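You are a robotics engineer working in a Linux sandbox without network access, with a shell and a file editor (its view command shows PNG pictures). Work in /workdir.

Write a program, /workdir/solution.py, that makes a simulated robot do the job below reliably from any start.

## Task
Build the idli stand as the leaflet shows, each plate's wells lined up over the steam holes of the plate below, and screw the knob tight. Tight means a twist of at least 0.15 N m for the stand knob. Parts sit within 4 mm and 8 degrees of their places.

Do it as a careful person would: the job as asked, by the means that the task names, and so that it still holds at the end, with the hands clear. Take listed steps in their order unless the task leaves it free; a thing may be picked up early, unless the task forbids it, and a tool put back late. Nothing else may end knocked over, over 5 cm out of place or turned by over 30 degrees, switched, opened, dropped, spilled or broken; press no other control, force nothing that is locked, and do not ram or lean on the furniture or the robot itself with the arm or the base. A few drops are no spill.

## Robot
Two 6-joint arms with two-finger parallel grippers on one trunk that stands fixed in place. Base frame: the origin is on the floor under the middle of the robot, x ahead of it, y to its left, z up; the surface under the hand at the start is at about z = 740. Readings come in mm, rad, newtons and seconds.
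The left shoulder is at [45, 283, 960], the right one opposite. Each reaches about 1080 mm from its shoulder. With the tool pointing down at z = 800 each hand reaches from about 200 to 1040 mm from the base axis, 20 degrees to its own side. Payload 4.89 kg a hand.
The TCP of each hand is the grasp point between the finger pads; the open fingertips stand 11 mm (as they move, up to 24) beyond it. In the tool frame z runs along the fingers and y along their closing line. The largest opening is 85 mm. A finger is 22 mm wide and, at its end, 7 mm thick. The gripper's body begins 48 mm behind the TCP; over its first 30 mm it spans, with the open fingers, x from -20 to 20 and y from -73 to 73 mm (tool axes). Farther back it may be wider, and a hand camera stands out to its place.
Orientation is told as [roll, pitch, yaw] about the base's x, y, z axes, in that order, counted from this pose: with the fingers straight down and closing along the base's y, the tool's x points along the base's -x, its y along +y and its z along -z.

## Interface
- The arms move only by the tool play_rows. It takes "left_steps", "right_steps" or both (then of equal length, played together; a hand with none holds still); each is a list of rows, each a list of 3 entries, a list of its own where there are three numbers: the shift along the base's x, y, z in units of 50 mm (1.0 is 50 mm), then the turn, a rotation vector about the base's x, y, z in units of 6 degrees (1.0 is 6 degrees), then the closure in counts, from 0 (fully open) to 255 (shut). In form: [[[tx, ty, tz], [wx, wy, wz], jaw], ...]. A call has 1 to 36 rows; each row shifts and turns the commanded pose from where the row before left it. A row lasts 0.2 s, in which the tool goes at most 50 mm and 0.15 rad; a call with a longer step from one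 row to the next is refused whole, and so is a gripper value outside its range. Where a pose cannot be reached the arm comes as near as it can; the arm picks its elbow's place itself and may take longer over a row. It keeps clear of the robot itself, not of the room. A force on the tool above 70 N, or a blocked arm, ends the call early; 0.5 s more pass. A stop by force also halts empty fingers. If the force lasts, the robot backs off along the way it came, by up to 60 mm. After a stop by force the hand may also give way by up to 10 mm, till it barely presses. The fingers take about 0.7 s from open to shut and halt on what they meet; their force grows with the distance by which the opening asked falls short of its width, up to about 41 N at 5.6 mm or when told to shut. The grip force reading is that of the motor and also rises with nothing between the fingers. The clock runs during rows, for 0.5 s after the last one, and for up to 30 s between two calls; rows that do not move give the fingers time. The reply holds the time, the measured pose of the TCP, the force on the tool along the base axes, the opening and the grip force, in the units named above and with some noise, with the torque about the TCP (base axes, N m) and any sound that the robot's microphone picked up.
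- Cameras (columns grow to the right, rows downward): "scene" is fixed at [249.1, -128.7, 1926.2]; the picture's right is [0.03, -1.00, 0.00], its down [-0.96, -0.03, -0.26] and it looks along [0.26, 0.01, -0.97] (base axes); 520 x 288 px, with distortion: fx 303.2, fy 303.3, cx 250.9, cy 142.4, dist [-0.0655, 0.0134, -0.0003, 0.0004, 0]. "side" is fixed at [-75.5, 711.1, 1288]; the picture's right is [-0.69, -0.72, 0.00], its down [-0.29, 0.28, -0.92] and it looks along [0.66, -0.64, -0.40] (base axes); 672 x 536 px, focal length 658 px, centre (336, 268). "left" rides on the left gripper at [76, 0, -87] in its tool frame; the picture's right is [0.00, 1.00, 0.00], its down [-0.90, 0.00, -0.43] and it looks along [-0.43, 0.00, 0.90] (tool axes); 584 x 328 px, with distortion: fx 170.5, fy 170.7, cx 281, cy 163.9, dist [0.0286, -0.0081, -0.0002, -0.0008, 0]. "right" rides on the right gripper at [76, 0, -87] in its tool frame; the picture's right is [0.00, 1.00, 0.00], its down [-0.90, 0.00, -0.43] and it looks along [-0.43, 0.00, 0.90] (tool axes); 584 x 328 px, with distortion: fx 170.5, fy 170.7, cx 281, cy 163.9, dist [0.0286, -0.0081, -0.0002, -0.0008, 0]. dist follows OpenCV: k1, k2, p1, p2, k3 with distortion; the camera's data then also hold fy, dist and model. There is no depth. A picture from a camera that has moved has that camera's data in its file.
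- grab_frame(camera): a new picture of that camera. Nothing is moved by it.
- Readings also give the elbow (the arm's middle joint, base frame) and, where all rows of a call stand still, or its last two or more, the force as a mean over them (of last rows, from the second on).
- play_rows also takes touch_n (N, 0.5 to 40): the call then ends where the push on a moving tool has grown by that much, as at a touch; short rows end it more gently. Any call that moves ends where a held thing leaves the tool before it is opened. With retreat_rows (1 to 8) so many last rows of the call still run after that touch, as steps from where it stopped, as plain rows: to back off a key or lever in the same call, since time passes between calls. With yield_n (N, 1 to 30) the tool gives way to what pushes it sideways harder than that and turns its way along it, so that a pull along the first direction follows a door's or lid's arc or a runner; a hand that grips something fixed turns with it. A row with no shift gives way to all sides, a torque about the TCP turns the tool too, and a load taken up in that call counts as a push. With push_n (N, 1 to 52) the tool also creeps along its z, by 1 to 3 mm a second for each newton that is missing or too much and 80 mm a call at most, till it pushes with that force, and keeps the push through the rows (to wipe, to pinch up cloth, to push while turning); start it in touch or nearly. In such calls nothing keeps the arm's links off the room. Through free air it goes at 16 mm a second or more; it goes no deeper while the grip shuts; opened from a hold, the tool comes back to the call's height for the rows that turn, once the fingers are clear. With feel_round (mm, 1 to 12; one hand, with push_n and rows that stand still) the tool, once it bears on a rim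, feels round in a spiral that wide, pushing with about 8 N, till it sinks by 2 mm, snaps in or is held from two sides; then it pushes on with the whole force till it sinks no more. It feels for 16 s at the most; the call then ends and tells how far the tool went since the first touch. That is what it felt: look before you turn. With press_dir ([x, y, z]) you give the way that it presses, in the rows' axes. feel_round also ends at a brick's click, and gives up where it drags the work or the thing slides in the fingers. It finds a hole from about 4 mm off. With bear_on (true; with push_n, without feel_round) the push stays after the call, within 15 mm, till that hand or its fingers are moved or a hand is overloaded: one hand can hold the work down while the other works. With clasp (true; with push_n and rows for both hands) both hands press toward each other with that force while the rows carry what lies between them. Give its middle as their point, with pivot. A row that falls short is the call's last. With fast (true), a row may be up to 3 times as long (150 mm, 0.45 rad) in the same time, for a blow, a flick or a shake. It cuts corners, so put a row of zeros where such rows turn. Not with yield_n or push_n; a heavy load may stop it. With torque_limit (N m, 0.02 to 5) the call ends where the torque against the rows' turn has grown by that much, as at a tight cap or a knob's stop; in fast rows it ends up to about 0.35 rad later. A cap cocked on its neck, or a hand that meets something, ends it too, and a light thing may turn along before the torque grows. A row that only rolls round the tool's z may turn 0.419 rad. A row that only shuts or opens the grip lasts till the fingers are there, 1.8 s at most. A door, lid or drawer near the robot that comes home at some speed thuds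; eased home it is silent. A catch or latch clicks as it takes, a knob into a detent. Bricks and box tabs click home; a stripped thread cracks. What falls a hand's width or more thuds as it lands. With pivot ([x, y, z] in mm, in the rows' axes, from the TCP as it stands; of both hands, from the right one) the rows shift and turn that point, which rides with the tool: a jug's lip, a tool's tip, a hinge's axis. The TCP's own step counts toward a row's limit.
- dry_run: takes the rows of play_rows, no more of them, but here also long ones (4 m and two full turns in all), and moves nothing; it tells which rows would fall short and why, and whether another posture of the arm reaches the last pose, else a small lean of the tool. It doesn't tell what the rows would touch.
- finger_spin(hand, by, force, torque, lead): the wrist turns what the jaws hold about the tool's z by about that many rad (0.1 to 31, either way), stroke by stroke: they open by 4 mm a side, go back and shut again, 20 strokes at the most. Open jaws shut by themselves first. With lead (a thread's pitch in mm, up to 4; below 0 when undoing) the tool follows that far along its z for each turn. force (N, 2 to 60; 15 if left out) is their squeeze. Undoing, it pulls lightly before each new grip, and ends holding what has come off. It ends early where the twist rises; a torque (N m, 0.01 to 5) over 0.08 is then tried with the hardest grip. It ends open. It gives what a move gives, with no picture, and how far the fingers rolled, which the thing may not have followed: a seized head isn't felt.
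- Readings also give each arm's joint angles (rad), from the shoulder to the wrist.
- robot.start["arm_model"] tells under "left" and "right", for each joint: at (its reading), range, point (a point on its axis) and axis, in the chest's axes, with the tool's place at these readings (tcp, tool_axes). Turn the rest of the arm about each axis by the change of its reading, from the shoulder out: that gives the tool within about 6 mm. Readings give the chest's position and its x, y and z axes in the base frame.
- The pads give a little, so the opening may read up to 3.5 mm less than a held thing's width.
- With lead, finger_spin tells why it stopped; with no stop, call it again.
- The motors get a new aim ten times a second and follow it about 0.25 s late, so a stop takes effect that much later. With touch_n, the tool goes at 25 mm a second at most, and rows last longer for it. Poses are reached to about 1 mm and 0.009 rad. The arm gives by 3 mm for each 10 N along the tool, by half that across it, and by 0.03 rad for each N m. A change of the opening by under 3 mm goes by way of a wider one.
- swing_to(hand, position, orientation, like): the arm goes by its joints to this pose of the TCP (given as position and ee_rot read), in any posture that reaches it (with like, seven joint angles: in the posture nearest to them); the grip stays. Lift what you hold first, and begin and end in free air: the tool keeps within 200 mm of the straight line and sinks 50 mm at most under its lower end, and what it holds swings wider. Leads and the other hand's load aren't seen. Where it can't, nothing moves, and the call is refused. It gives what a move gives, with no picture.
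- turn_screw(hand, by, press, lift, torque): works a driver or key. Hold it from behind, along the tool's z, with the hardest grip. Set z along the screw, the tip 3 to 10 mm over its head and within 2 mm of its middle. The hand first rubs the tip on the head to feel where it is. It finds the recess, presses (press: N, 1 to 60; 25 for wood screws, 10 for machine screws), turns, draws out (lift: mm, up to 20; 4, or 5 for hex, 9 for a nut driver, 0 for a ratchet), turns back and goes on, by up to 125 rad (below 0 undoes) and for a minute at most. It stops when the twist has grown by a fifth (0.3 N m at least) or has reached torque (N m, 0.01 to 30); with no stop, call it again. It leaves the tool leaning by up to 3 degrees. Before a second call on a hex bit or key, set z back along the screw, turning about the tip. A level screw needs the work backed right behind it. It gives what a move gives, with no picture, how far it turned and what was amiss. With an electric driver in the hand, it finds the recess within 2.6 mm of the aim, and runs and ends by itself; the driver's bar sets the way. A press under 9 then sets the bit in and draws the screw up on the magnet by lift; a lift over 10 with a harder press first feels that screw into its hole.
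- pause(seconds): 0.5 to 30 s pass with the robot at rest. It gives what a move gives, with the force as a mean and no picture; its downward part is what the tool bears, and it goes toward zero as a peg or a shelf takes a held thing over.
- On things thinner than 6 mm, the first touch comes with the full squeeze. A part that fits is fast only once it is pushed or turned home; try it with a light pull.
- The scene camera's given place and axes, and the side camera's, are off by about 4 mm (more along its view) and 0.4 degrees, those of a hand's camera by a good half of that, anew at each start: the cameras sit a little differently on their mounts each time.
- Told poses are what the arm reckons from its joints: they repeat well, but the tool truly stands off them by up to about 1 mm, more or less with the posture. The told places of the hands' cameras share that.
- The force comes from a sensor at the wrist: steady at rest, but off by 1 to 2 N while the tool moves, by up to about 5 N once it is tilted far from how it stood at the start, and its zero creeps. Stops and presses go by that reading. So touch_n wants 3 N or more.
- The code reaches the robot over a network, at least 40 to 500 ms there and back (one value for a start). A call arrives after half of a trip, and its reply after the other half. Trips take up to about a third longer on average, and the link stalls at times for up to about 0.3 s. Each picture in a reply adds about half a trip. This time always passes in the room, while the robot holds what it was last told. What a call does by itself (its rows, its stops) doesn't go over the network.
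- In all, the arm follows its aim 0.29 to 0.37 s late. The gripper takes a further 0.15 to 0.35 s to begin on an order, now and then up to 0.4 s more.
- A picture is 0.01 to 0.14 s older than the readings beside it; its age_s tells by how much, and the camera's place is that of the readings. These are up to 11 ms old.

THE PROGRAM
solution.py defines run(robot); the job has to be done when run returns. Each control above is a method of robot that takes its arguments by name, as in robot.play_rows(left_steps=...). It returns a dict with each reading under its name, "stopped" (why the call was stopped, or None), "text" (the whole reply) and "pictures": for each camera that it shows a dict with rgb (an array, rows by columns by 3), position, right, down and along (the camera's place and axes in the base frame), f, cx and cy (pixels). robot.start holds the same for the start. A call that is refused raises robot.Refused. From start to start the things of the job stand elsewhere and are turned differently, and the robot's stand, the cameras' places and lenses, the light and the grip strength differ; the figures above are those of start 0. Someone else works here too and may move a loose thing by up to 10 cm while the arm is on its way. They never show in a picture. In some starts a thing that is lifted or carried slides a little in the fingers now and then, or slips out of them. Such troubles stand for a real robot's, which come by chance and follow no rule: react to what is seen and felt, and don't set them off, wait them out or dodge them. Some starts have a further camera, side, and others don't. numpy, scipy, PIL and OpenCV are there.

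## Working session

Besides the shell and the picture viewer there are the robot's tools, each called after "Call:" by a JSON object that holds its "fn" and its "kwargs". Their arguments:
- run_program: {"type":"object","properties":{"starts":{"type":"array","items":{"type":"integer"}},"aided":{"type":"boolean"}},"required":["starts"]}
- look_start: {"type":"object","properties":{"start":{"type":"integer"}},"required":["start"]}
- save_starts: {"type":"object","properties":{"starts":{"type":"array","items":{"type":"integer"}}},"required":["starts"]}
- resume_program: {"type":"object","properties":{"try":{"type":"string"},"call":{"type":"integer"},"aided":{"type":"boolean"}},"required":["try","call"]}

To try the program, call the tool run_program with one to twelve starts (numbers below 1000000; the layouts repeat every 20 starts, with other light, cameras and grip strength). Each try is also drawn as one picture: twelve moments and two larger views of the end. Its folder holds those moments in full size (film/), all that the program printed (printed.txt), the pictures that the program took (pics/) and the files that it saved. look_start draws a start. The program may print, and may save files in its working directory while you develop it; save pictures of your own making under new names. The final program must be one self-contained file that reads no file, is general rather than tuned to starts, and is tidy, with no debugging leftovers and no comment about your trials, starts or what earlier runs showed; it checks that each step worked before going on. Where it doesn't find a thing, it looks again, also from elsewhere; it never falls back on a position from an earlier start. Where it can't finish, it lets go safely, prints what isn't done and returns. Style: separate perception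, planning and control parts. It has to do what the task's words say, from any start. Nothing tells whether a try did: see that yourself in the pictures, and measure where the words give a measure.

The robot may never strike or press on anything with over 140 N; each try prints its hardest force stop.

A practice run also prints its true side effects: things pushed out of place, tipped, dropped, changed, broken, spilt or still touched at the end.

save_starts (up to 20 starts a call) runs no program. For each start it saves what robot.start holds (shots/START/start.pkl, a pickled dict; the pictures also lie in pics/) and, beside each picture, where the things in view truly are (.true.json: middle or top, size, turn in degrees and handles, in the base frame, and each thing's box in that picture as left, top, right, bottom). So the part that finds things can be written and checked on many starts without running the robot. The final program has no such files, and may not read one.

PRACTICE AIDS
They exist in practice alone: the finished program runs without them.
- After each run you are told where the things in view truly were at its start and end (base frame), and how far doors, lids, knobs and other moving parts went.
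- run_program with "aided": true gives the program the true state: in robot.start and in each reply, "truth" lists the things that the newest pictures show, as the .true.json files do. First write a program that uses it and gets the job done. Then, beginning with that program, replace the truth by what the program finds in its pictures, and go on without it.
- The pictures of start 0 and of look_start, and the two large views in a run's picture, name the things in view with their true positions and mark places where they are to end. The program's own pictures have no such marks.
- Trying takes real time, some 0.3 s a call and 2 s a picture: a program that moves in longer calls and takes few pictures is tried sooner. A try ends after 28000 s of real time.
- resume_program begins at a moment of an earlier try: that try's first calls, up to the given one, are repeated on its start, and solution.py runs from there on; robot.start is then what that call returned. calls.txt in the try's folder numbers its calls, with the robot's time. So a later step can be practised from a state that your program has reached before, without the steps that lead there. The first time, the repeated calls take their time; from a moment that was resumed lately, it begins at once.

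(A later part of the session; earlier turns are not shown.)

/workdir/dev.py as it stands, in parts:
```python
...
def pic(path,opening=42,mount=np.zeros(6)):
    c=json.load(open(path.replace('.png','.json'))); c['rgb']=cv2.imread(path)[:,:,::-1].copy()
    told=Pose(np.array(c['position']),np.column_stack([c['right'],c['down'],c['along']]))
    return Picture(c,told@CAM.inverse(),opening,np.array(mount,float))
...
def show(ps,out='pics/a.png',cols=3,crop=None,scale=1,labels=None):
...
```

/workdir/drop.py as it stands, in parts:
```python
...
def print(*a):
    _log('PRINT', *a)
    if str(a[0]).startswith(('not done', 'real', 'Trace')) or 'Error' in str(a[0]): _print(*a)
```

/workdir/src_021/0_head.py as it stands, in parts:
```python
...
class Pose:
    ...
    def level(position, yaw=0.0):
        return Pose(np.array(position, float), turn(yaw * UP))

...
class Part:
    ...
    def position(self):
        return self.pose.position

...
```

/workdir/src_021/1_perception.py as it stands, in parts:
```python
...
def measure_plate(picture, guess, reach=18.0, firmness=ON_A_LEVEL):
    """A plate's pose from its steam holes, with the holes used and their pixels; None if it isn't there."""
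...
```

Call:
{"fn": "run_program", "kwargs": {"starts": [112,113,114,115,116,117,118,119,1205,1321,1446,1568]}}

```text
start 112: the program ran to its end; ended at 552 s after 351 calls; force stops 0; side effects: none; picture: runs/025_start112/film.png
truly, at the start (base frame, mm): idli stand foot middle [548.0, 13.0, 811.0], turned -75.0 degrees; spacer middle [338.0, -117.0, 750.0], turned 97.0 degrees; four-well plate middle [808.0, 69.0, 754.0], turned 148.0 degrees; spacer middle [724.0, -523.0, 750.0], turned -104.0 degrees; four-well plate middle [558.0, -234.0, 754.0], turned 176.0 degrees; spacer middle [693.0, -107.0, 750.0], turned 63.0 degrees; four-well plate middle [632.0, 459.0, 754.0], turned 133.0 degrees; stand knob middle [367.0, -328.0, 753.0], turned 34.0 degrees; leaflet middle [883.0, -377.0, 873.0], turned -88.0 degrees
truly, at the end (base frame, mm): idli stand foot middle [549.0, 9.0, 811.0], turned -75.0 degrees; spacer middle [548.0, 8.0, 798.0], turned 143.0 degrees; four-well plate middle [549.0, 9.0, 814.0], turned 149.0 degrees; spacer middle [549.0, 8.0, 838.0], turned -55.0 degrees; four-well plate middle [549.0, 8.0, 774.0], turned -165.0 degrees; spacer middle [548.0, 9.0, 758.0], turned 93.0 degrees; four-well plate middle [549.0, 9.0, 854.0], turned 105.0 degrees; stand knob middle [549.0, 9.0, 881.0], turned 6.0 degrees
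spacer fitted, part 1 of 7
plate fitted, part 2 of 7
setback: the spacer is no longer under the hand
spacer fitted, part 3 of 7
plate fitted, part 4 of 7
spacer fitted, part 5 of 7
plate fitted, part 6 of 7
knob fitted, part 7 of 7
twist on the knob: 0.42 N m
the stand is built and its knob is tight

start 113: the program ran to its end; ended at 539 s after 340 calls; force stops 0; side effects: none; picture: runs/025_start113/film.png
truly, at the start (base frame, mm): idli stand foot middle [576.0, -55.0, 811.0], turned -180.0 degrees; spacer middle [592.0, -563.0, 750.0], turned -26.0 degrees; four-well plate middle [677.0, 162.0, 754.0], turned -101.0 degrees; spacer middle [756.0, -280.0, 750.0], turned 5.0 degrees; four-well plate middle [561.0, -327.0, 754.0], turned -96.0 degrees; spacer middle [705.0, -228.0, 750.0], turned 160.0 degrees; four-well plate middle [871.0, 397.0, 754.0], turned 78.0 degrees; stand knob middle [699.0, -486.0, 753.0], turned -49.0 degrees; leaflet middle [887.0, -452.0, 873.0], turned -90.0 degrees
truly, at the end (base frame, mm): idli stand foot middle [578.0, -58.0, 811.0], turned 177.0 degrees; spacer middle [578.0, -59.0, 838.0], turned 36.0 degrees; four-well plate middle [578.0, -59.0, 774.0], turned -93.0 degrees; spacer middle [579.0, -59.0, 798.0], turned 39.0 degrees; four-well plate middle [578.0, -58.0, 814.0], turned -49.0 degrees; spacer middle [578.0, -59.0, 758.0], turned -170.0 degrees; four-well plate middle [579.0, -59.0, 854.0], turned -3.0 degrees; stand knob middle [578.0, -58.0, 881.0], turned -64.0 degrees
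spacer fitted, part 1 of 7
plate fitted, part 2 of 7
spacer fitted, part 3 of 7
plate fitted, part 4 of 7
spacer fitted, part 5 of 7
plate fitted, part 6 of 7
knob fitted, part 7 of 7
twist on the knob: 0.33 N m
the stand is built and its knob is tight

start 114: the program ran to its end; ended at 513 s after 360 calls; force stops 0; side effects: none; picture: runs/025_start114/film.png
truly, at the start (base frame, mm): idli stand foot middle [530.0, -3.0, 811.0], turned 7.0 degrees; spacer middle [693.0, -433.0, 750.0], turned 32.0 degrees; four-well plate middle [730.0, 207.0, 754.0], turned -85.0 degrees; spacer middle [797.0, -316.0, 750.0], turned 93.0 degrees; four-well plate middle [624.0, -259.0, 754.0], turned -39.0 degrees; spacer middle [784.0, -460.0, 750.0], turned -155.0 degrees; four-well plate middle [834.0, 475.0, 754.0], turned -121.0 degrees; stand knob middle [803.0, -267.0, 753.0], turned -120.0 degrees; leaflet middle [967.0, -299.0, 873.0], turned -89.0 degrees
truly, at the end (base frame, mm): idli stand foot middle [533.0, -2.0, 811.0], turned 8.0 degrees; spacer middle [533.0, -3.0, 798.0], turned 74.0 degrees; four-well plate middle [534.0, -2.0, 814.0], turned -129.0 degrees; spacer middle [533.0, -2.0, 758.0], turned 65.0 degrees; four-well plate middle [533.0, -2.0, 774.0], turned 7.0 degrees; spacer middle [533.0, -2.0, 838.0], turned -113.0 degrees; four-well plate middle [533.0, -2.0, 854.0], turned -173.0 degrees; stand knob middle [533.0, -2.0, 881.0], turned -145.0 degrees
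spacer fitted, part 1 of 7
plate fitted, part 2 of 7
spacer fitted, part 3 of 7
setback: the plate is no longer under the hand
plate fitted, part 4 of 7
spacer fitted, part 5 of 7
plate fitted, part 6 of 7
knob fitted, part 7 of 7
twist on the knob: 0.36 N m
the stand is built and its knob is tight

start 115: the program ran to its end; ended at 501 s after 336 calls; force stops 0; side effects: none; picture: runs/025_start115/film.png
truly, at the start (base frame, mm): idli stand foot middle [642.0, -125.0, 811.0], turned -52.0 degrees; spacer middle [500.0, -249.0, 750.0], turned -128.0 degrees; four-well plate middle [494.0, 127.0, 754.0], turned 78.0 degrees; spacer middle [649.0, -577.0, 750.0], turned -100.0 degrees; four-well plate middle [437.0, -555.0, 754.0], turned -126.0 degrees; spacer middle [686.0, -343.0, 750.0], turned 172.0 degrees; four-well plate middle [794.0, 249.0, 754.0], turned 11.0 degrees; stand knob middle [750.0, -361.0, 753.0], turned -179.0 degrees; leaflet middle [901.0, -329.0, 873.0], turned -86.0 degrees
truly, at the end (base frame, mm): idli stand foot middle [643.0, -123.0, 811.0], turned -50.0 degrees; spacer middle [643.0, -122.0, 758.0], turned -72.0 degrees; four-well plate middle [643.0, -123.0, 774.0], turned 36.0 degrees; spacer middle [643.0, -122.0, 838.0], turned -48.0 degrees; four-well plate middle [644.0, -123.0, 854.0], turned -114.0 degrees; spacer middle [643.0, -123.0, 798.0], turned -167.0 degrees; four-well plate middle [643.0, -123.0, 814.0], turned -11.0 degrees; stand knob middle [643.0, -123.0, 881.0], turned -171.0 degrees
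spacer fitted, part 1 of 7
plate fitted, part 2 of 7
spacer fitted, part 3 of 7
plate fitted, part 4 of 7
spacer fitted, part 5 of 7
plate fitted, part 6 of 7
knob fitted, part 7 of 7
twist on the knob: 0.35 N m
the stand is built and its knob is tight

start 116: the program ran to its end; ended at 953 s after 669 calls; force stops 0; side effects: none; picture: runs/025_start116/film.png
truly, at the start (base frame, mm): idli stand foot middle [701.0, -67.0, 811.0], turned -8.0 degrees; spacer middle [764.0, -452.0, 750.0], turned -122.0 degrees; four-well plate middle [522.0, 225.0, 754.0], turned 99.0 degrees; spacer middle [694.0, -384.0, 750.0], turned -137.0 degrees; four-well plate middle [519.0, -361.0, 754.0], turned 146.0 degrees; spacer middle [874.0, -162.0, 750.0], turned -69.0 degrees; four-well plate middle [939.0, 243.0, 754.0], turned -174.0 degrees; stand knob middle [763.0, -233.0, 753.0], turned -158.0 degrees; leaflet middle [1008.0, -336.0, 873.0], turned -91.0 degrees
truly, at the end (base frame, mm): idli stand foot middle [701.0, -61.0, 811.0], turned -9.0 degrees; spacer middle [702.0, -61.0, 838.0], turned -79.0 degrees; four-well plate middle [702.0, -61.0, 774.0], turned 79.0 degrees; spacer middle [702.0, -61.0, 798.0], turned -65.0 degrees; four-well plate middle [702.0, -61.0, 814.0], turned -148.0 degrees; spacer middle [702.0, -61.0, 758.0], turned -57.0 degrees; four-well plate middle [702.0, -61.0, 854.0], turned 167.0 degrees; stand knob middle [701.0, -61.0, 881.0], turned -155.0 degrees
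spacer fitted, part 1 of 7
plate fitted, part 2 of 7
spacer fitted, part 3 of 7
setback: the plate has slid in the fingers
setback: a part slipped out of the right hand
picking up a plate before going on
setback: a part slipped out of the right hand
plate fitted, part 4 of 7
setback: the spacer stuck on the rod
spacer fitted, part 5 of 7
plate fitted, part 6 of 7
setback: a part slipped out of the right hand
picking up a knob before going on
setback: the knob did not find the rod
knob fitted, part 7 of 7
twist on the knob: 0.36 N m
the stand is built and its knob is tight

start 117: the program ran to its end; ended at 538 s after 372 calls; force stops 0; side effects: none; picture: runs/025_start117/film.png
truly, at the start (base frame, mm): idli stand foot middle [515.0, -146.0, 811.0], turned -108.0 degrees; spacer middle [640.0, -468.0, 750.0], turned -73.0 degrees; four-well plate middle [465.0, 148.0, 754.0], turned -144.0 degrees; spacer middle [525.0, -604.0, 750.0], turned 60.0 degrees; four-well plate middle [489.0, -406.0, 754.0], turned -22.0 degrees; spacer middle [723.0, -264.0, 750.0], turned -134.0 degrees; four-well plate middle [781.0, 34.0, 754.0], turned 13.0 degrees; stand knob middle [726.0, -166.0, 753.0], turned -13.0 degrees; leaflet middle [865.0, -477.0, 873.0], turned -88.0 degrees
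truly, at the end (base frame, mm): idli stand foot middle [517.0, -149.0, 811.0], turned -109.0 degrees; spacer middle [517.0, -149.0, 798.0], turned -57.0 degrees; four-well plate middle [518.0, -149.0, 814.0], turned -156.0 degrees; spacer middle [517.0, -149.0, 838.0], turned 125.0 degrees; four-well plate middle [517.0, -149.0, 774.0], turned 70.0 degrees; spacer middle [517.0, -149.0, 758.0], turned -126.0 degrees; four-well plate middle [517.0, -149.0, 854.0], turned -20.0 degrees; stand knob middle [517.0, -149.0, 881.0], turned -110.0 degrees
setback: the spacer is no longer under the hand
spacer fitted, part 1 of 7
plate fitted, part 2 of 7
spacer fitted, part 3 of 7
plate fitted, part 4 of 7
turning the top plate, which is 6 degrees off
spacer fitted, part 5 of 7
plate fitted, part 6 of 7
knob fitted, part 7 of 7
twist on the knob: 0.35 N m
the stand is built and its knob is tight

start 118: the program ran to its end; ended at 1081 s after 650 calls; force stops 0; side effects: none; picture: runs/025_start118/film.png
truly, at the start (base frame, mm): idli stand foot middle [489.0, 60.0, 811.0], turned 126.0 degrees; spacer middle [754.0, -434.0, 750.0], turned 156.0 degrees; four-well plate middle [755.0, 76.0, 754.0], turned 168.0 degrees; spacer middle [810.0, -266.0, 750.0], turned -82.0 degrees; four-well plate middle [516.0, -250.0, 754.0], turned -95.0 degrees; spacer middle [757.0, -153.0, 750.0], turned 63.0 degrees; four-well plate middle [735.0, 385.0, 754.0], turned 27.0 degrees; stand knob middle [681.0, -220.0, 753.0], turned -127.0 degrees
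truly, at the end (base frame, mm): idli stand foot middle [535.0, 126.0, 811.0], turned 130.0 degrees; spacer middle [534.0, 125.0, 838.0], turned -155.0 degrees; four-well plate middle [534.0, 126.0, 774.0], turned -140.0 degrees; spacer middle [534.0, 125.0, 798.0], turned -68.0 degrees; four-well plate middle [535.0, 126.0, 854.0], turned -51.0 degrees; spacer middle [535.0, 126.0, 758.0], turned 129.0 degrees; four-well plate middle [535.0, 126.0, 814.0], turned -7.0 degrees; stand knob middle [535.0, 126.0, 881.0], turned -150.0 degrees
setback: a part slipped out of the right hand
picking up a spacer before going on
setback: a part slipped out of the right hand
picking up a spacer before going on
setback: a part slipped out of the right hand
picking up a spacer before going on
setback: a part slipped out of the left hand
picking up a spacer before going on
spacer fitted, part 1 of 7
plate fitted, part 2 of 7
spacer fitted, part 3 of 7
plate fitted, part 4 of 7
spacer fitted, part 5 of 7
setback: a part slipped out of the left hand
setback: the plate has slid in the fingers
plate fitted, part 6 of 7
knob fitted, part 7 of 7
twist on the knob: 0.34 N m
the stand is built and its knob is tight

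start 119: the program ran to its end; ended at 569 s after 376 calls; force stops 0; side effects: none; picture: runs/025_start119/film.png
truly, at the start (base frame, mm): idli stand foot middle [627.0, 28.0, 811.0], turned -89.0 degrees; spacer middle [637.0, -407.0, 750.0], turned 6.0 degrees; four-well plate middle [774.0, 246.0, 754.0], turned 67.0 degrees; spacer middle [406.0, -195.0, 750.0], turned 143.0 degrees; four-well plate middle [585.0, -164.0, 754.0], turned -92.0 degrees; spacer middle [699.0, -410.0, 750.0], turned 159.0 degrees; four-well plate middle [770.0, 484.0, 754.0], turned -4.0 degrees; stand knob middle [715.0, -103.0, 753.0], turned -8.0 degrees; leaflet middle [896.0, -134.0, 873.0], turned -95.0 degrees
truly, at the end (base frame, mm): idli stand foot middle [627.0, 32.0, 811.0], turned -89.0 degrees; spacer middle [627.0, 33.0, 798.0], turned -32.0 degrees; four-well plate middle [628.0, 33.0, 814.0], turned 46.0 degrees; spacer middle [627.0, 33.0, 758.0], turned 169.0 degrees; four-well plate middle [628.0, 33.0, 774.0], turned -89.0 degrees; spacer middle [627.0, 33.0, 838.0], turned -156.0 degrees; four-well plate middle [627.0, 33.0, 854.0], turned -88.0 degrees; stand knob middle [627.0, 32.0, 881.0], turned -105.0 degrees
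spacer fitted, part 1 of 7
plate fitted, part 2 of 7
setback: the spacer is no longer under the hand
setback: a spacer has been moved
spacer fitted, part 3 of 7
plate fitted, part 4 of 7
spacer fitted, part 5 of 7
plate fitted, part 6 of 7
knob fitted, part 7 of 7
twist on the knob: 0.33 N m
the stand is built and its knob is tight

start 1205: the program ran to its end; ended at 589 s after 356 calls; force stops 0; side effects: none; picture: runs/025_start1205/film.png
truly, at the start (base frame, mm): idli stand foot middle [926.0, 159.0, 811.0], turned -174.0 degrees; spacer middle [849.0, -464.0, 750.0], turned 112.0 degrees; four-well plate middle [572.0, 84.0, 754.0], turned -116.0 degrees; spacer middle [722.0, -301.0, 750.0], turned 131.0 degrees; four-well plate middle [680.0, -488.0, 754.0], turned 49.0 degrees; spacer middle [494.0, -274.0, 750.0], turned -19.0 degrees; four-well plate middle [859.0, 393.0, 754.0], turned 91.0 degrees; stand knob middle [800.0, -26.0, 753.0], turned 154.0 degrees; leaflet middle [1003.0, -354.0, 873.0], turned -94.0 degrees
truly, at the end (base frame, mm): idli stand foot middle [895.0, 160.0, 811.0], turned -174.0 degrees; spacer middle [895.0, 161.0, 838.0], turned -178.0 degrees; four-well plate middle [895.0, 160.0, 814.0], turned -129.0 degrees; spacer middle [895.0, 161.0, 758.0], turned 148.0 degrees; four-well plate middle [895.0, 161.0, 854.0], turned 97.0 degrees; spacer middle [895.0, 161.0, 798.0], turned 22.0 degrees; four-well plate middle [895.0, 161.0, 774.0], turned 97.0 degrees; stand knob middle [895.0, 160.0, 881.0], turned 116.0 degrees
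moving a foot before going on
spacer fitted, part 1 of 7
plate fitted, part 2 of 7
spacer fitted, part 3 of 7
plate fitted, part 4 of 7
spacer fitted, part 5 of 7
plate fitted, part 6 of 7
turning the top plate, which is 3 degrees off
knob fitted, part 7 of 7
twist on the knob: 0.35 N m
the stand is built and its knob is tight

start 1321: the program ran to its end; ended at 524 s after 355 calls; force stops 0; side effects: none; picture: runs/025_start1321/film.png
truly, at the start (base frame, mm): idli stand foot middle [610.0, 304.0, 811.0], turned -152.0 degrees; spacer middle [780.0, -378.0, 750.0], turned -97.0 degrees; four-well plate middle [871.0, 115.0, 754.0], turned -63.0 degrees; spacer middle [651.0, -446.0, 750.0], turned -132.0 degrees; four-well plate middle [678.0, -204.0, 754.0], turned -88.0 degrees; spacer middle [601.0, -341.0, 750.0], turned -134.0 degrees; four-well plate middle [964.0, 431.0, 754.0], turned -104.0 degrees; stand knob middle [836.0, -147.0, 753.0], turned -70.0 degrees
truly, at the end (base frame, mm): idli stand foot middle [609.0, 300.0, 811.0], turned -152.0 degrees; spacer middle [609.0, 300.0, 798.0], turned -45.0 degrees; four-well plate middle [609.0, 300.0, 774.0], turned -63.0 degrees; spacer middle [609.0, 300.0, 838.0], turned -68.0 degrees; four-well plate middle [609.0, 300.0, 854.0], turned -63.0 degrees; spacer middle [609.0, 300.0, 758.0], turned -85.0 degrees; four-well plate middle [609.0, 300.0, 814.0], turned -109.0 degrees; stand knob middle [609.0, 300.0, 881.0], turned -76.0 degrees
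spacer fitted, part 1 of 7
plate fitted, part 2 of 7
spacer fitted, part 3 of 7
plate fitted, part 4 of 7
spacer fitted, part 5 of 7
plate fitted, part 6 of 7
knob fitted, part 7 of 7
twist on the knob: 0.33 N m
the stand is built and its knob is tight

start 1446: the program ran to its end; ended at 569 s after 370 calls; force stops 0; side effects: none; picture: runs/025_start1446/film.png
truly, at the start (base frame, mm): idli stand foot middle [725.0, -171.0, 811.0], turned -88.0 degrees; spacer middle [815.0, -642.0, 750.0], turned 82.0 degrees; four-well plate middle [638.0, 59.0, 754.0], turned -68.0 degrees; spacer middle [498.0, -490.0, 750.0], turned -171.0 degrees; four-well plate middle [771.0, -397.0, 754.0], turned -167.0 degrees; spacer middle [591.0, -526.0, 750.0], turned -28.0 degrees; four-well plate middle [982.0, 75.0, 754.0], turned -145.0 degrees; stand knob middle [844.0, -202.0, 753.0], turned -79.0 degrees; leaflet middle [1041.0, -407.0, 873.0], turned -94.0 degrees
truly, at the end (base frame, mm): idli stand foot middle [725.0, -169.0, 811.0], turned -88.0 degrees; spacer middle [724.0, -169.0, 838.0], turned 115.0 degrees; four-well plate middle [725.0, -169.0, 814.0], turned -134.0 degrees; spacer middle [724.0, -169.0, 798.0], turned -94.0 degrees; four-well plate middle [725.0, -169.0, 774.0], turned -179.0 degrees; spacer middle [724.0, -169.0, 758.0], turned 21.0 degrees; four-well plate middle [725.0, -169.0, 854.0], turned -179.0 degrees; stand knob middle [725.0, -169.0, 881.0], turned -140.0 degrees
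moving a knob before going on
spacer fitted, part 1 of 7
plate fitted, part 2 of 7
spacer fitted, part 3 of 7
plate fitted, part 4 of 7
spacer fitted, part 5 of 7
plate fitted, part 6 of 7
knob fitted, part 7 of 7
twist on the knob: 0.34 N m
the stand is built and its knob is tight

start 1568: the program ran to its end; ended at 1003 s after 690 calls; force stops 0; side effects: none; picture: runs/025_start1568/film.png
truly, at the start (base frame, mm): idli stand foot middle [649.0, -62.0, 811.0], turned -82.0 degrees; spacer middle [472.0, -368.0, 750.0], turned -93.0 degrees; four-well plate middle [704.0, 158.0, 754.0], turned 99.0 degrees; spacer middle [345.0, -301.0, 750.0], turned 60.0 degrees; four-well plate middle [649.0, -305.0, 754.0], turned -102.0 degrees; spacer middle [814.0, -391.0, 750.0], turned -21.0 degrees; four-well plate middle [808.0, 410.0, 754.0], turned -115.0 degrees; stand knob middle [814.0, -162.0, 753.0], turned -81.0 degrees; leaflet middle [952.0, -343.0, 873.0], turned -91.0 degrees
truly, at the end (base frame, mm): idli stand foot middle [649.0, -62.0, 811.0], turned -82.0 degrees; spacer middle [649.0, -62.0, 758.0], turned -9.0 degrees; four-well plate middle [649.0, -61.0, 774.0], turned 98.0 degrees; spacer middle [342.0, -301.0, 750.0], turned 52.0 degrees; four-well plate middle [649.0, -61.0, 814.0], turned -38.0 degrees; spacer middle [649.0, -62.0, 798.0], turned -9.0 degrees; four-well plate middle [808.0, 410.0, 754.0], turned -115.0 degrees; stand knob middle [814.0, -162.0, 753.0], turned -81.0 degrees
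spacer fitted, part 1 of 7
setback: the stand cannot be made out
setback: the stand cannot be made out
setback: the plate is no longer under the hand
setback: the stand cannot be made out
setback: the stand cannot be made out
setback: the plate is no longer under the hand
setback: the stand cannot be made out
setback: a part slipped out of the left hand
plate fitted, part 2 of 7
spacer fitted, part 3 of 7
setback: the plate has slid in the fingers
plate fitted, part 4 of 7
setback: the stand is not where it was
setback: the stand cannot be made out
setback: the stand cannot be made out
setback: the stand cannot be made out
setback: the stand cannot be made out
setback: the stand cannot be made out
setback: the stand cannot be made out
setback: the stand cannot be made out
setback: the stand cannot be made out
setback: the stand cannot be made out
setback: the stand cannot be made out
setback: the stand cannot be made out
setback: the stand cannot be made out
setback: the stand cannot be made out
setback: the stand cannot be made out
setback: the stand cannot be made out
setback: the stand cannot be made out
setback: the stand cannot be made out
setback: the stand cannot be made out
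setback: the stand cannot be made out
setback: the stand cannot be made out
setback: the stand cannot be made out
not done (too many setbacks): fitting spacer, plate, knob and tightening the knob
```

```bash
cd /workdir && cmp solution.py sol_022.py; ls runs/025_start115/pics | tail -12; tail -n 110 runs/025_start115/calls.txt | awk '{printf "%s:%s:%s ", $1,$2,substr($4,1,4)}'; echo; cat dev.py | head -60; sed -n 352,452p src/1_perception.py | head -5
```

```text
275_right.json
275_right.png
279_right.json
279_right.png
283_right.json
283_right.png
290_right.json
290_right.png
302_right.json
302_right.png
305_right.json
305_right.png
227:280.2:play 228:280.3:dry_ 229:283.2:play 230:283.3:grab 231:285.5:play 232:286.6:play 233:289.5:play 234:291.3:play 235:292.5:play 236:293.8:play 237:295.0:play 238:296.3:play 239:296.5:dry_ 240:297.5:play 241:297.6:grab 242:297.9:dry_ 243:298.0:dry_ 244:300.3:play 245:300.4:grab 246:300.7:dry_ 247:302.4:play 248:304.0:play 249:304.1:grab 250:306.0:play 251:308.1:play 252:310.2:play 253:310.3:dry_ 254:312.5:play 255:312.6:grab 256:314.0:play 257:315.1:play 258:317.3:play 259:318.5:play 260:336.1:play 261:337.8:play 262:338.9:play 263:340.0:play 264:340.1:dry_ 265:341.2:play 266:341.3:grab 267:341.6:dry_ 268:343.3:play 269:343.4:grab 270:343.6:dry_ 271:344.7:play 272:346.9:play 273:349.0:play 274:351.1:play 275:352.4:play 276:353.2:play 277:355.1:play 278:356.8:play 279:357.7:play 280:358.9:play 281:363.6:play 282:365.5:play 283:366.6:play 284:370.1:play 285:372.1:play 286:377.2:play 287:379.1:play 288:380.2:play 289:383.7:play 290:384.9:play 291:390.0:play 292:391.7:play 293:392.8:play 294:396.3:play 295:397.8:play 296:402.9:play 297:404.5:play 298:405.6:play 299:409.1:play 300:410.6:play 301:415.8:play 302:417.5:play 303:418.6:play 304:422.1:play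 305:423.4:play 306:431.3:play 307:438.7:play 308:440.4:play 309:441.5:play 310:445.0:play 311:447.1:play 312:454.9:play 313:461.9:play 314:463.1:play 315:464.2:play 316:467.4:play 317:469.3:play 318:471.0:play 319:472.7:play 320:474.3:play 321:476.0:play 322:477.7:play 323:479.4:play 324:481.0:play 325:482.7:play 326:484.4:play 327:486.1:play 328:487.7:play 329:489.4:play 330:491.1:play 331:492.8:play 332:494.2:play 333:495.5:play 334:496.6:play 335:496.7:dry_ 336:500.8:play 
import json,glob,pickle,sys,time
import numpy as np, cv2
np.set_printoptions(suppress=True,precision=2,linewidth=200)
exec(''.join(open(f).read() for f in sorted(glob.glob('/workdir/src/*.py'))))
_a=np.radians(25.36)
CAM=Pose(np.array([76,0,-87.]),np.column_stack([[0,1,0],[-np.cos(_a),0,-np.sin(_a)],[-np.sin(_a),0,np.cos(_a)]]))
def pic(path,opening=42,mount=np.zeros(6)):
    c=json.load(open(path.replace('.png','.json'))); c['rgb']=cv2.imread(path)[:,:,::-1].copy()
    told=Pose(np.array(c['position']),np.column_stack([c['right'],c['down'],c['along']]))
    return Picture(c,told@CAM.inverse(),opening,np.array(mount,float))
def truth(s):
    th={}
    for f in glob.glob(f'/workdir/shots/{s%20}/pics/*.true.json'):
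        for t in json.load(open(f))['things']: th[(t['name'],tuple(t['centre']))]=t
    return list(th.values())
def tile(ims,out,cols):
    H=max(i.shape[0] for i in ims); W=max(i.shape[1] for i in ims)
    ims=[cv2.copyMakeBorder(np.ascontiguousarray(i),0,H-i.shape[0],0,W-i.shape[1],0) for i in ims]
    while len(ims)%cols: ims.append(np.zeros_like(ims[0]))
    cv2.imwrite(out,np.vstack([np.hstack(ims[i:i+cols]) for i in range(0,len(ims),cols)]))
def looks(run):
    f=glob.glob(f'/workdir/runs/{run}*/looks.pkl')[0]; out=[]
    for d in pickle.load(open(f,'rb')):
        data=dict(d['data']); data['rgb']=cv2.imdecode(d['png'],1)
        p=Picture(data,Pose(*d['tool']),d['opening'],d['mount']); p.d=d; out.append(p)
    return out
def show(ps,out='pics/a.png',cols=3,crop=None,scale=1,labels=None):
    ims=[]
    for i,p in enumerate(ps):
        im=getattr(p,'im',None)
        if im is None: im=p.data['rgb'][:,:,::-1].copy()
        if crop: im=im[crop[1]:crop[3],crop[0]:crop[2]]
        im=cv2.resize(im,None,fx=scale,fy=scale,interpolation=cv2.INTER_CUBIC)
        cv2.putText(im,labels[i] if labels else f"{p.d['n']} {p.d['side'][0]} {p.d['tag'][-26:]}",(4,14),0,0.45,(0,255,255)); ims.append(im)
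    tile(ims,out,cols)


def stands_at(picture, part):
    """Whether a close picture shows a part just where it is thought to be."""
    if part.kind is not KNOB:
```

View /workdir/runs/025_start115/film.png

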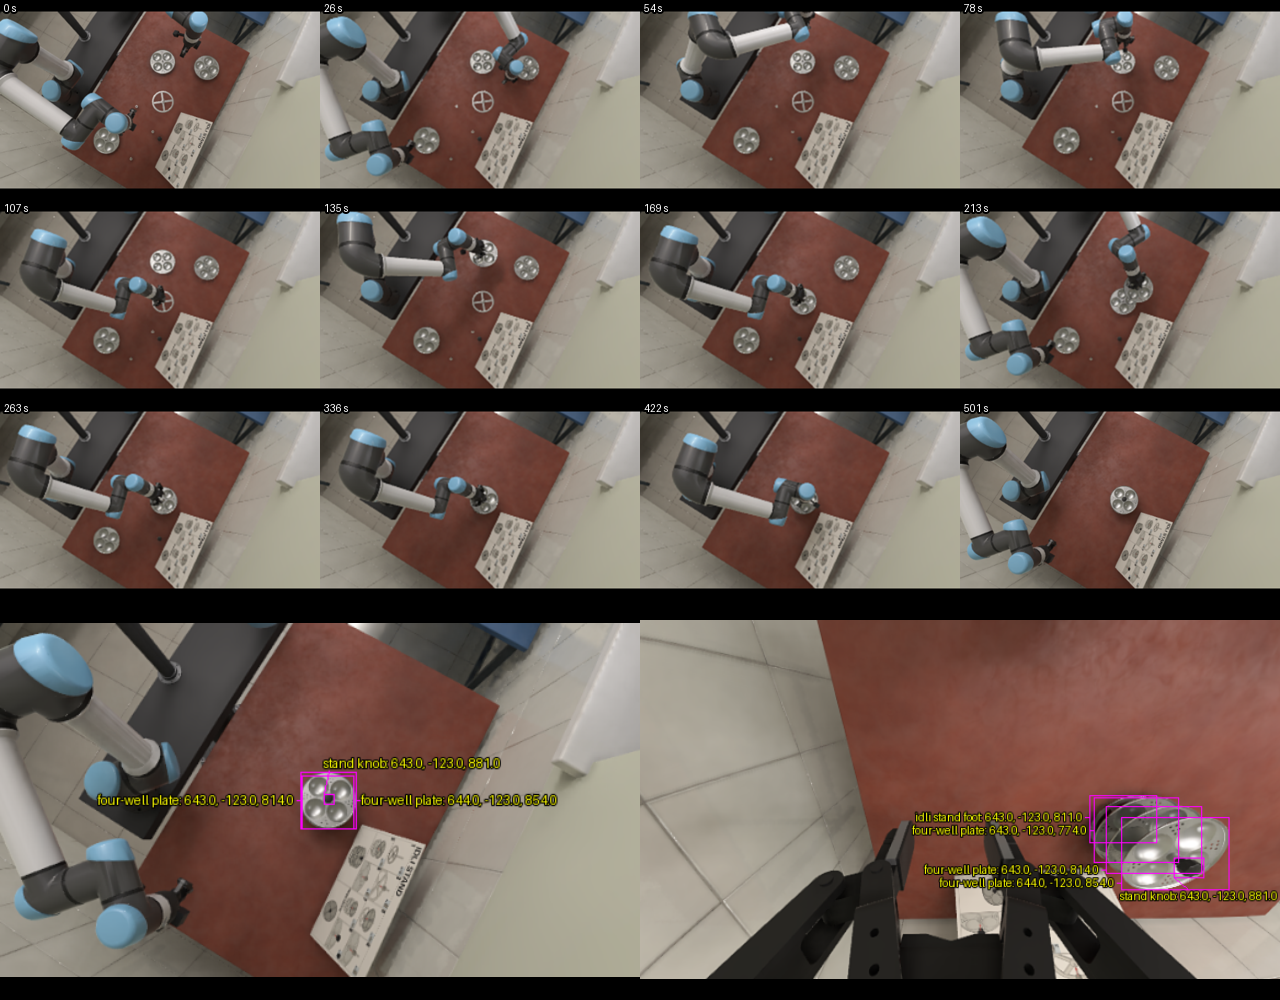

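```bash
cd /workdir && sed -n '/^# ---- Measuring parts closely/,/^def measure_outline/p' src/1_perception.py; cat debug.py
```

```text
# ---- Measuring parts closely -------------------------------------------------------------------------

def dark_spots(picture, plate, half, least=0.006):
    """A map of how much each place on a plate's sheet looks like a steam hole, its step, and its peaks' places."""
    step = 0.75
    points = grid(half, step) + SHEET_TOP * UP
    seen, green = picture.sample(plate.place(points), picture.green)
    shade = np.log(np.maximum(green, 0) + 15)
    xx, xy, yy = (ndimage.gaussian_filter(shade, 2.2, order=order) for order in ((2, 0), (1, 1), (0, 2)))
    hollow = 2.2 ** 2 * ((xx + yy) / 2 - np.hypot((xx - yy) / 2, xy)) * ndimage.binary_erosion(seen, iterations=4)
    bowl = xx + yy
    peaks = []
    for i, j in summits(hollow, least, 7):
        patch = bowl[i - 3:i + 4, j - 3:j + 4]
        weight = np.maximum(patch - 0.55 * patch.max(), 0)
        peaks.append(points[i, j] + step * np.append(np.array(ndimage.center_of_mass(weight)) - 3, 0))
    return np.clip(hollow, 0, 0.04), step, plate.place(np.reshape(peaks, (-1, 3)))


def match_holes(picture, plate, spots, tolerance):
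    """The holes of a plate in this pose that have a dark spot near them, and those spots' pixels."""
    holes, spots = plate.place(HOLES), picture.project(spots)
    distance = np.linalg.norm(picture.project(holes)[:, None] - spots[None], axis=2)
    near = distance.min(1) < np.maximum(tolerance / picture.grain(holes), 0.7)
    return HOLES[near], spots[distance.argmin(1)[near]]


ON_A_LEVEL = np.array([0, 0, 0.4, 60, 60, 0])      # how firmly a fit keeps each of a pose's six numbers
IN_THE_HAND = np.array([0, 0, 0, 3, 1, 0])
ANY_WAY = np.zeros(6)


def measure_plate(picture, guess, reach=18.0, firmness=ON_A_LEVEL):
    """A plate's pose from its steam holes, with the holes used and their pixels; None if it isn't there."""
    hollow, step, spots = dark_spots(picture, guess, 84 + reach)
    if len(spots) < 6:
        return None
    middle, span = len(hollow) // 2, int(reach / step)
    best, plate = -1.0, None
    for yaw in np.radians(np.arange(-45, 45, 1.5)):
        corners = np.rint((HOLES @ turn(yaw * UP).T)[:, :2] / step).astype(int) + middle - span
        votes = sum(hollow[i:i + 2 * span + 1, j:j + 2 * span + 1] for i, j in corners)
        if votes.max() > best:
            shift = (np.array(np.unravel_index(votes.argmax(), votes.shape)) - span) * step
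            best, plate = votes.max(), guess.nudged([*shift, 0, 0, 0, yaw])
    start = plate
    for tolerance in (3.5, 2.5, 1.5, 1.0):
        holes, pixels = match_holes(picture, plate, spots, tolerance)
        if len(holes) < 8:
            return None
        fit = least_squares(lambda change: np.append(picture.project(start.nudged(change).place(holes)) - pixels,
                                                     firmness * change),
                            np.zeros(6), loss='soft_l1', f_scale=0.2, x_scale=[1, 1, 1, 0.01, 0.01, 0.01])
        plate = start.nudged(fit.x)
    return plate, holes, pixels


def plate_on_seat(picture, seat):
    """The pose of a level plate at a seat's height and no more than a hand's width from it, or None."""
    for reach in (18, 120):
        found = measure_plate(picture, seat, reach)
        if found and abs(found[0].position[2] - seat.position[2]) < 5:
            pose, holes, _ = found
            if len(holes) >= max(11, 0.7 * picture.sample(pose.place([HOLES]))[0].sum()):
                return pose
    return None


def calibrate(views, plate):
    """How the camera sits on its mount, and the plate's pose, from several (picture, holes, pixels)."""
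    def errors(x):
        pose = plate.nudged([*x[6:9], 0, 0, x[9]])
        return np.concatenate([(picture.project(pose.place(holes), picture.told.nudged(x[:6])) - pixels).ravel()
                               for picture, holes, pixels in views] + [0.15 * x[:3], 60 * x[3:6]])

    fit = least_squares(errors, np.zeros(10), loss='soft_l1', f_scale=0.3,
                        x_scale=[1, 1, 1, 0.01, 0.01, 0.01, 1, 1, 1, 0.01])
    return fit.x[:6], plate.nudged([*fit.x[6:9], 0, 0, fit.x[9]]), np.sqrt(np.mean(fit.fun ** 2))


def circle(radius, height, angles, outward=1):
    """Points of a level circle, and the level directions in which they face the table."""
    return radius * unit(angles) + np.multiply.outer(height * np.ones_like(angles), UP), outward * unit(angles)


def ring(radius, height):
    return circle(radius, height, np.radians(np.arange(0, 360, 10)))[0]


def drum(radius, bottom, top):
    """The corners of an upright cylinder."""
    return np.vstack([ring(radius, bottom), ring(radius, top)])


def outline(kind, pose, eye):
    """A part's edges against the table as seen from the eye: points and their normals, in its own frame."""
    if kind is FOOT:
        angles = np.radians(np.arange(0, 360, 4))
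        edges = [circle(FOOT.radius, RING_TOP, angles),
                 circle(RING_INNER, RING_TOP, angles[np.abs(wrap(angles, QUARTER)) > 0.22], -1)]
        for spoke in np.arange(4) * QUARTER:
            for side in (-1, 1):
                normal = side * unit(spoke + QUARTER)
                points = np.arange(26, 60, 6)[:, None] * unit(spoke) + SPOKE_HALF_WIDTH * normal + RING_TOP * UP
                edges.append((points, np.tile(normal, (len(points), 1))))
        return [np.concatenate(column) for column in zip(*edges)]
    angles = np.radians(np.arange(0, 360, 1 if kind is PLATE else 7.5))
    if kind is KNOB:
        facing = unit(angles) @ pose.inverse().place(eye) > KNOB_HEAD_RADIUS
        return circle(KNOB_HEAD_RADIUS, np.where(facing, KNOB_HEAD_BOTTOM, KNOB_HEAD_TOP), angles)
    return circle(kind.radius, RIM_TOP if kind is PLATE else kind.height, angles)


def measure_outline(picture, kind, guess, reaches):


# ---------------- practice-only logging ----------------
import pickle, time, traceback
np.set_printoptions(suppress=True, precision=1, linewidth=200)
_LOG = open('log.txt', 'w'); _S = {'clock': 0, 'depth': 0, 'truth': None, 'n': 0, 'pics': [], 'stack': [], 'b': None}
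_T0 = time.time()
_print = print
def _log(*a):
    _print(f"{_S['n']:3d} {_S['clock']:6.1f} {time.time() - _T0:4.0f} " + ' ' * _S['depth'], *a, file=_LOG); _LOG.flush()
def _fmt(v):
    if isinstance(v, Part):
        if v.upright: return f'{v.kind.name}{v.position}y{np.degrees(v.pose.yaw):.1f}' + '?' * (not v.checked)
        return f'{v.kind.name}{v.middle}T{np.degrees(v.pose.tilt):.0f}a{np.degrees(axis_heading(v) or 0):.0f}' + 'P' * v.perched
    if isinstance(v, Pose): return f'{v.position}h{np.degrees(attitude(v)[2]):.0f}l{-np.degrees(attitude(v)[1]):.0f}'
    if isinstance(v, Kind): return v.name
    if isinstance(v, (float, np.floating)): return f'{v:.2f}'
    if isinstance(v, (list, Picture)): return '..'
    return str(v)
def _near(kind, pos):
    if not _S['truth']: return ''
    c = [t for t in _S['truth'] if kind.name in t['name']]
    if not c: return ''
    t = min(c, key=lambda t: np.linalg.norm(np.array(t['centre']) - pos))
    return f" TRUE {t['centre']} y{t['yaw']} t{t['tilt']}"
class _Robot:
    def __init__(s, r): s._r = r; s.start = r.start; s.Refused = r.Refused
    def __getattr__(s, name):
        f = getattr(s._r, name)
        def call(**k):
            rep = f(**k); _S['n'] += 1
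            _S['clock'] = rep.get('clock', _S['clock'])
            if rep.get('truth'): _S['truth'] = rep['truth']
            if name == 'play_rows':
                d = 'left' if 'left_steps' in k else 'right'
                opt = {a: b for a, b in k.items() if 'steps' not in a}
                extra = {a[:60]: str(v)[:90] for a, v in rep.items() if not a.startswith(('left_', 'right_', 'chest', 'right joints', 'left joints', 'stopped')) and a not in ('text', 'truth', 'pictures', 'clock')}
                if opt or rep['stopped'] or extra or len(k[d + '_steps']) == 1:
                    _log('.', d[0], len(k[d + '_steps']), opt or '', rep[d + '_position'], 'F', rep[d + '_force'], 'Mz', rep[d + '_moment'][2], 'o', rep[d + '_opening'], 'q6', rep[d + '_joint angles'][-1], str(rep['stopped'] or '')[:70], extra or '')
            if name == 'dry_run' and 'every row is in reach' not in rep: _log('dry', rep['text'][:300])
            return rep
        return call
def _wrap(name):
    f = getattr(Builder, name)
    def g(self, *a, **k):
        _S['b'] = self
        _log(name, self.arm.side[0], *[_fmt(v) for v in a]); _S['depth'] += 1; _S['stack'].append(name)
        try: r = f(self, *a, **k)
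        except Setback as e:
            if not hasattr(e, 'told'): _log('!!', e); e.told = 1
            raise
        except Unfinished:
            _log('  truth', [(t['name'][-6:], t['centre'], t['tilt']) for t in _S['truth'] or []]); raise
        finally: _S['depth'] -= 1; _S['stack'].pop()
        w = self.world
        if name in ('survey', 'note_plates', 'search_supports'): _log('  =', w.bounds, w.leaflet and (w.leaflet.position, round(np.degrees(w.leaflet.yaw))), _fmt(w.stand), *[_fmt(p) for p in w.loose])
        if name == 'calibrate': _log('  = table', round(w.table_z, 2), 'mount', self.arm.mount[:3], np.degrees(self.arm.mount[3:]) * 10)
        if name in ('locate', 'inspect'): _log('  =', _fmt(a[0]), _near(a[0].kind, a[0].position), getattr(self, 'dbg', ''))
        if name in ('find_stand', 'check_seat'): _log('  =', _fmt(w.stand), _near(FOOT, w.stand.position), 'askew', round(np.degrees(self.askew), 1))
        if name in ('pick', 'check_before_threading') and self.load:
            p = self.arm.tool @ self.load.hold
            _log('  = hold', self.load.hold.position, 'at', p.position, f'y{np.degrees(p.yaw):.1f} t{np.degrees(p.tilt):.1f}', _near(self.load.part.kind, p.position), getattr(self, 'dbg', ''))
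        if name in ('check_plate', 'feel_seat'): _log('  =', r, getattr(self, 'dbg', ''), _fmt(w.stand), _near(PLATE, w.seat(len(w.stack)).position + 12 * UP))
        self.dbg = ''
        return r
    setattr(Builder, name, g)
for _n in 'survey calibrate locate inspect find_stand look_at_stand pick set_down relocate fit_next check_before_threading thread check_seat feel_seat turn_plate tighten recover let_go note_plates search_supports search_along_leaflet make_room'.split():
    if hasattr(Builder, _n): _wrap(_n)
_fsp, _fpe, _fpl = fit_small_part, find_perched, find_plates
def fit_small_part(*a):
    r = _fsp(*a); _log('fit', [f'{r[0]:.2f}']); return r
def find_perched(pictures, support, kind):
    r = _fpe(pictures, support, kind); s, p = max(r, key=lambda e: e[0])
    _log('perched on', _fmt(support), f'{s:.2f}', _fmt(p), _near(kind, p.middle)); return r
def find_plates(*a):
    r = _fpl(*a)
    for q in r: _log('plate', _fmt(Part(PLATE, q, True)), _near(PLATE, Part(PLATE, q).middle))
    return r
_look = Arm.look
def _look2(self):
    p = _look(self); b = _S['b']
    _S['pics'].append(dict(n=_S['n'], tag='/'.join(_S['stack']), side=self.side, tool=(self.tool.position, self.tool.axes), opening=self.opening, mount=self.mount, truth=_S['truth'], table=b.world.table_z,
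                           level=len(b.world.stack), load=b.load and (b.load.part.kind.name, b.load.hold.position, b.load.hold.axes), stand=b.world.stand and (b.world.stand.position, b.world.stand.pose.yaw),
                           loose=[(q.kind.name, q.pose.position, q.pose.axes) for q in b.world.loose], leaflet=b.world.leaflet and (b.world.leaflet.position, b.world.leaflet.yaw), bounds=b.world.bounds,
                           data={k: v for k, v in p.data.items() if k != 'rgb'}, png=cv2.imencode('.png', p.data['rgb'])[1]))
    _log('pic', len(_S['pics']) - 1)
    return p
Arm.look = _look2
_run = run
def run(robot):
    t = time.time()
    try: _run(_Robot(robot))
    except Exception:
        _log(traceback.format_exc()); _print('CRASH', traceback.format_exc()[-200:])
    finally:
        pickle.dump(_S['pics'], open('looks.pkl', 'wb')); print('real s', int(time.time() - t), 'clock', _S['clock'])
```

```bash
cd /workdir && cat > t28.py <<'EOF'
from dev import *
run=sys.argv[1]; x,y=float(sys.argv[2]),float(sys.argv[3]); n=int(sys.argv[4])
fs=sorted(glob.glob(f'runs/{run}/pics/*.png'))[-n:]
ps=[]
for f in fs:
    p=pic(f); ps.append(p); out=[]
    for z in (760,800,840):
        r=measure_plate(p,Pose.level((x,y,z)))
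        if r and len(r[1])>=11: out.append((z,r[0].position.round(1).tolist(),round(np.degrees(r[0].yaw)%90,1),len(r[1])))
    print(f[-14:],p.tool.position,out)
show(ps[-6:],labels=[f[-14:] for f in fs[-6:]],cols=2)
EOF
python3 t28.py 025_start115 643 -123 16
```

```text
s/213_left.png [ 629.89 -118.84  940.45] [(800, [642.1, -123.4, 798.2], np.float64(81.7), 24)]
/220_right.png [ 639.95 -567.48  940.86] []
/224_right.png [ 643.87 -567.77  802.78] []
/231_right.png [ 634.38 -124.4   940.15] [(800, [638.8, -123.4, 800.1], np.float64(81.8), 24)]
/243_right.png [ 622.62 -126.66  940.58] [(800, [638.8, -123.0, 800.2], np.float64(81.8), 24)]
/247_right.png [ 435.12 -548.74  941.02] []
/251_right.png [ 436.92 -547.54  940.95] []
/255_right.png [ 436.07 -547.16  816.17] []
/259_right.png [ 436.62 -547.56  786.35] []
/263_right.png [ 589.03 -218.02  940.91] []
/275_right.png [ 626.74 -114.69  940.33] [(840, [639.4, -120.4, 840.3], np.float64(37.4), 19)]
/279_right.png [ 738.16 -358.45  940.72] []
/283_right.png [ 740.67 -357.48  803.53] []
/290_right.png [ 633.34 -121.62  940.41] [(840, [639.1, -121.9, 840.1], np.float64(37.4), 22)]
/302_right.png [ 623.   -128.72  936.6 ] [(840, [640.0, -121.2, 840.2], np.float64(39.7), 19)]
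/305_right.png [ 670.25 -113.89  936.3 ] [(840, [641.1, -121.0, 841.3], np.float64(39.7), 17)]
```

View /workdir/runs/025_start1568/film.png

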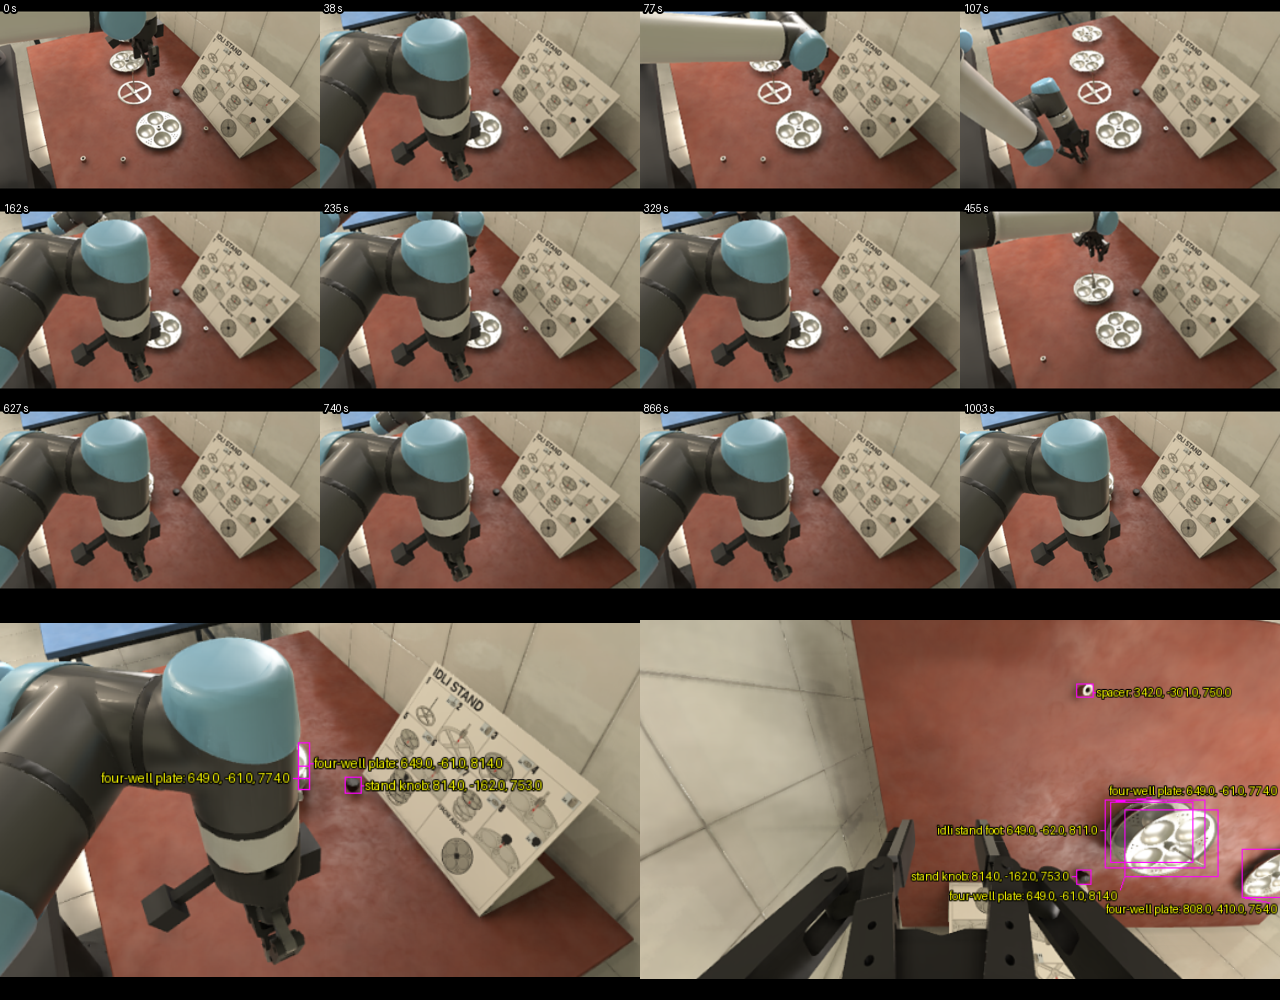

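```bash
cd /workdir && for r in runs/022_start* runs/025_start*; do python3 - "$r" <<'EOF'
import sys
L=[l.split() for l in open(sys.argv[1]+'/calls.txt')]
t=[float(l[1]) for l in L]
g=max(i for i,l in enumerate(L) if l[3]=='grab_frame')
d=[t[i]-t[i-1] for i in range(g+1,len(L))]
long=[i for i,x in enumerate(d[:-1]) if x>4.2]
print(sys.argv[1][-9:], ' '.join(f'{d[i]:.1f}' for i in long), '| after last long:', len(d)-1-long[-1] if long else None)
EOF
done; python3 t28.py 025_start1568 649 -61 8
```

```text
_start100 5.1 5.1 5.1 5.2 5.4 7.9 7.4 7.9 7.9 | after last long: 19
_start101 5.1 5.2 5.4 5.3 5.3 8.1 7.5 8.1 8.6 | after last long: 22
_start102 4.8 5.0 5.3 5.2 5.2 8.1 7.4 8.1 7.4 | after last long: 25
_start103 5.2 5.4 5.6 5.5 5.9 4.2 8.5 7.7 8.3 8.0 | after last long: 24
_start104 4.7 4.7 5.3 5.3 5.1 7.9 7.3 7.8 7.4 4.2 | after last long: 29
_start105 5.0 5.5 5.2 5.1 5.2 8.0 7.4 8.0 8.8 | after last long: 19
_start106 4.9 5.3 5.1 5.0 5.1 7.9 7.3 8.1 8.8 | after last long: 22
_start107 5.2 5.5 5.3 5.4 5.3 8.2 7.6 8.2 8.4 | after last long: 22
_start108 5.5 5.9 5.6 5.7 5.6 8.5 7.7 8.5 8.4 | after last long: 21
_start109 4.9 5.0 5.0 5.1 5.1 7.9 7.3 7.9 8.5 | after last long: 20
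_start110 5.2 5.3 5.3 5.4 5.3 8.1 7.5 8.1 8.4 | after last long: 20
_start111 5.3 5.7 5.4 5.6 5.7 8.3 7.7 8.5 9.0 | after last long: 29
_start112 5.5 5.3 5.3 5.3 5.5 8.1 7.4 8.1 8.0 | after last long: 21
_start113 4.9 5.1 5.2 5.2 5.2 8.0 7.4 8.1 7.8 | after last long: 24
_start114 4.7 5.1 5.1 5.1 5.1 7.9 7.3 7.9 8.9 | after last long: 24
_start115 4.7 5.1 5.1 5.1 5.2 7.9 7.4 7.8 7.0 | after last long: 23
_start116 4.9 5.3 5.1 5.3 5.1 7.9 7.5 7.9 8.1 | after last long: 24
_start117 5.0 5.2 5.2 5.2 5.2 8.0 7.3 7.9 8.1 | after last long: 29
_start118 5.0 5.3 5.4 5.4 5.6 8.2 7.6 8.2 7.9 | after last long: 31
_start119 4.7 5.4 5.2 5.1 5.1 8.0 7.3 8.0 8.1 | after last long: 25
start1205 5.4 5.5 5.4 5.3 5.3 8.1 7.6 8.2 8.6 | after last long: 20
start1321 4.7 4.7 5.1 5.3 5.1 7.9 7.3 7.9 7.3 4.5 | after last long: 23
start1446 4.8 5.0 5.1 5.4 5.2 8.0 7.4 8.0 7.4 | after last long: 25
start1568  | after last long: None
s/718_left.png [644.99 -73.5  941.22] []
s/722_left.png [685.55 -73.32 940.36] []
s/725_left.png [ 665.59 -109.27  941.04] []
s/728_left.png [666.   -63.16 941.02] []
s/732_left.png [645.37 -74.53 941.63] []
s/735_left.png [686.15 -74.12 940.62] []
s/738_left.png [ 666.24 -111.21  941.05] []
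s/741_left.png [666.84 -63.55 941.52] []
```

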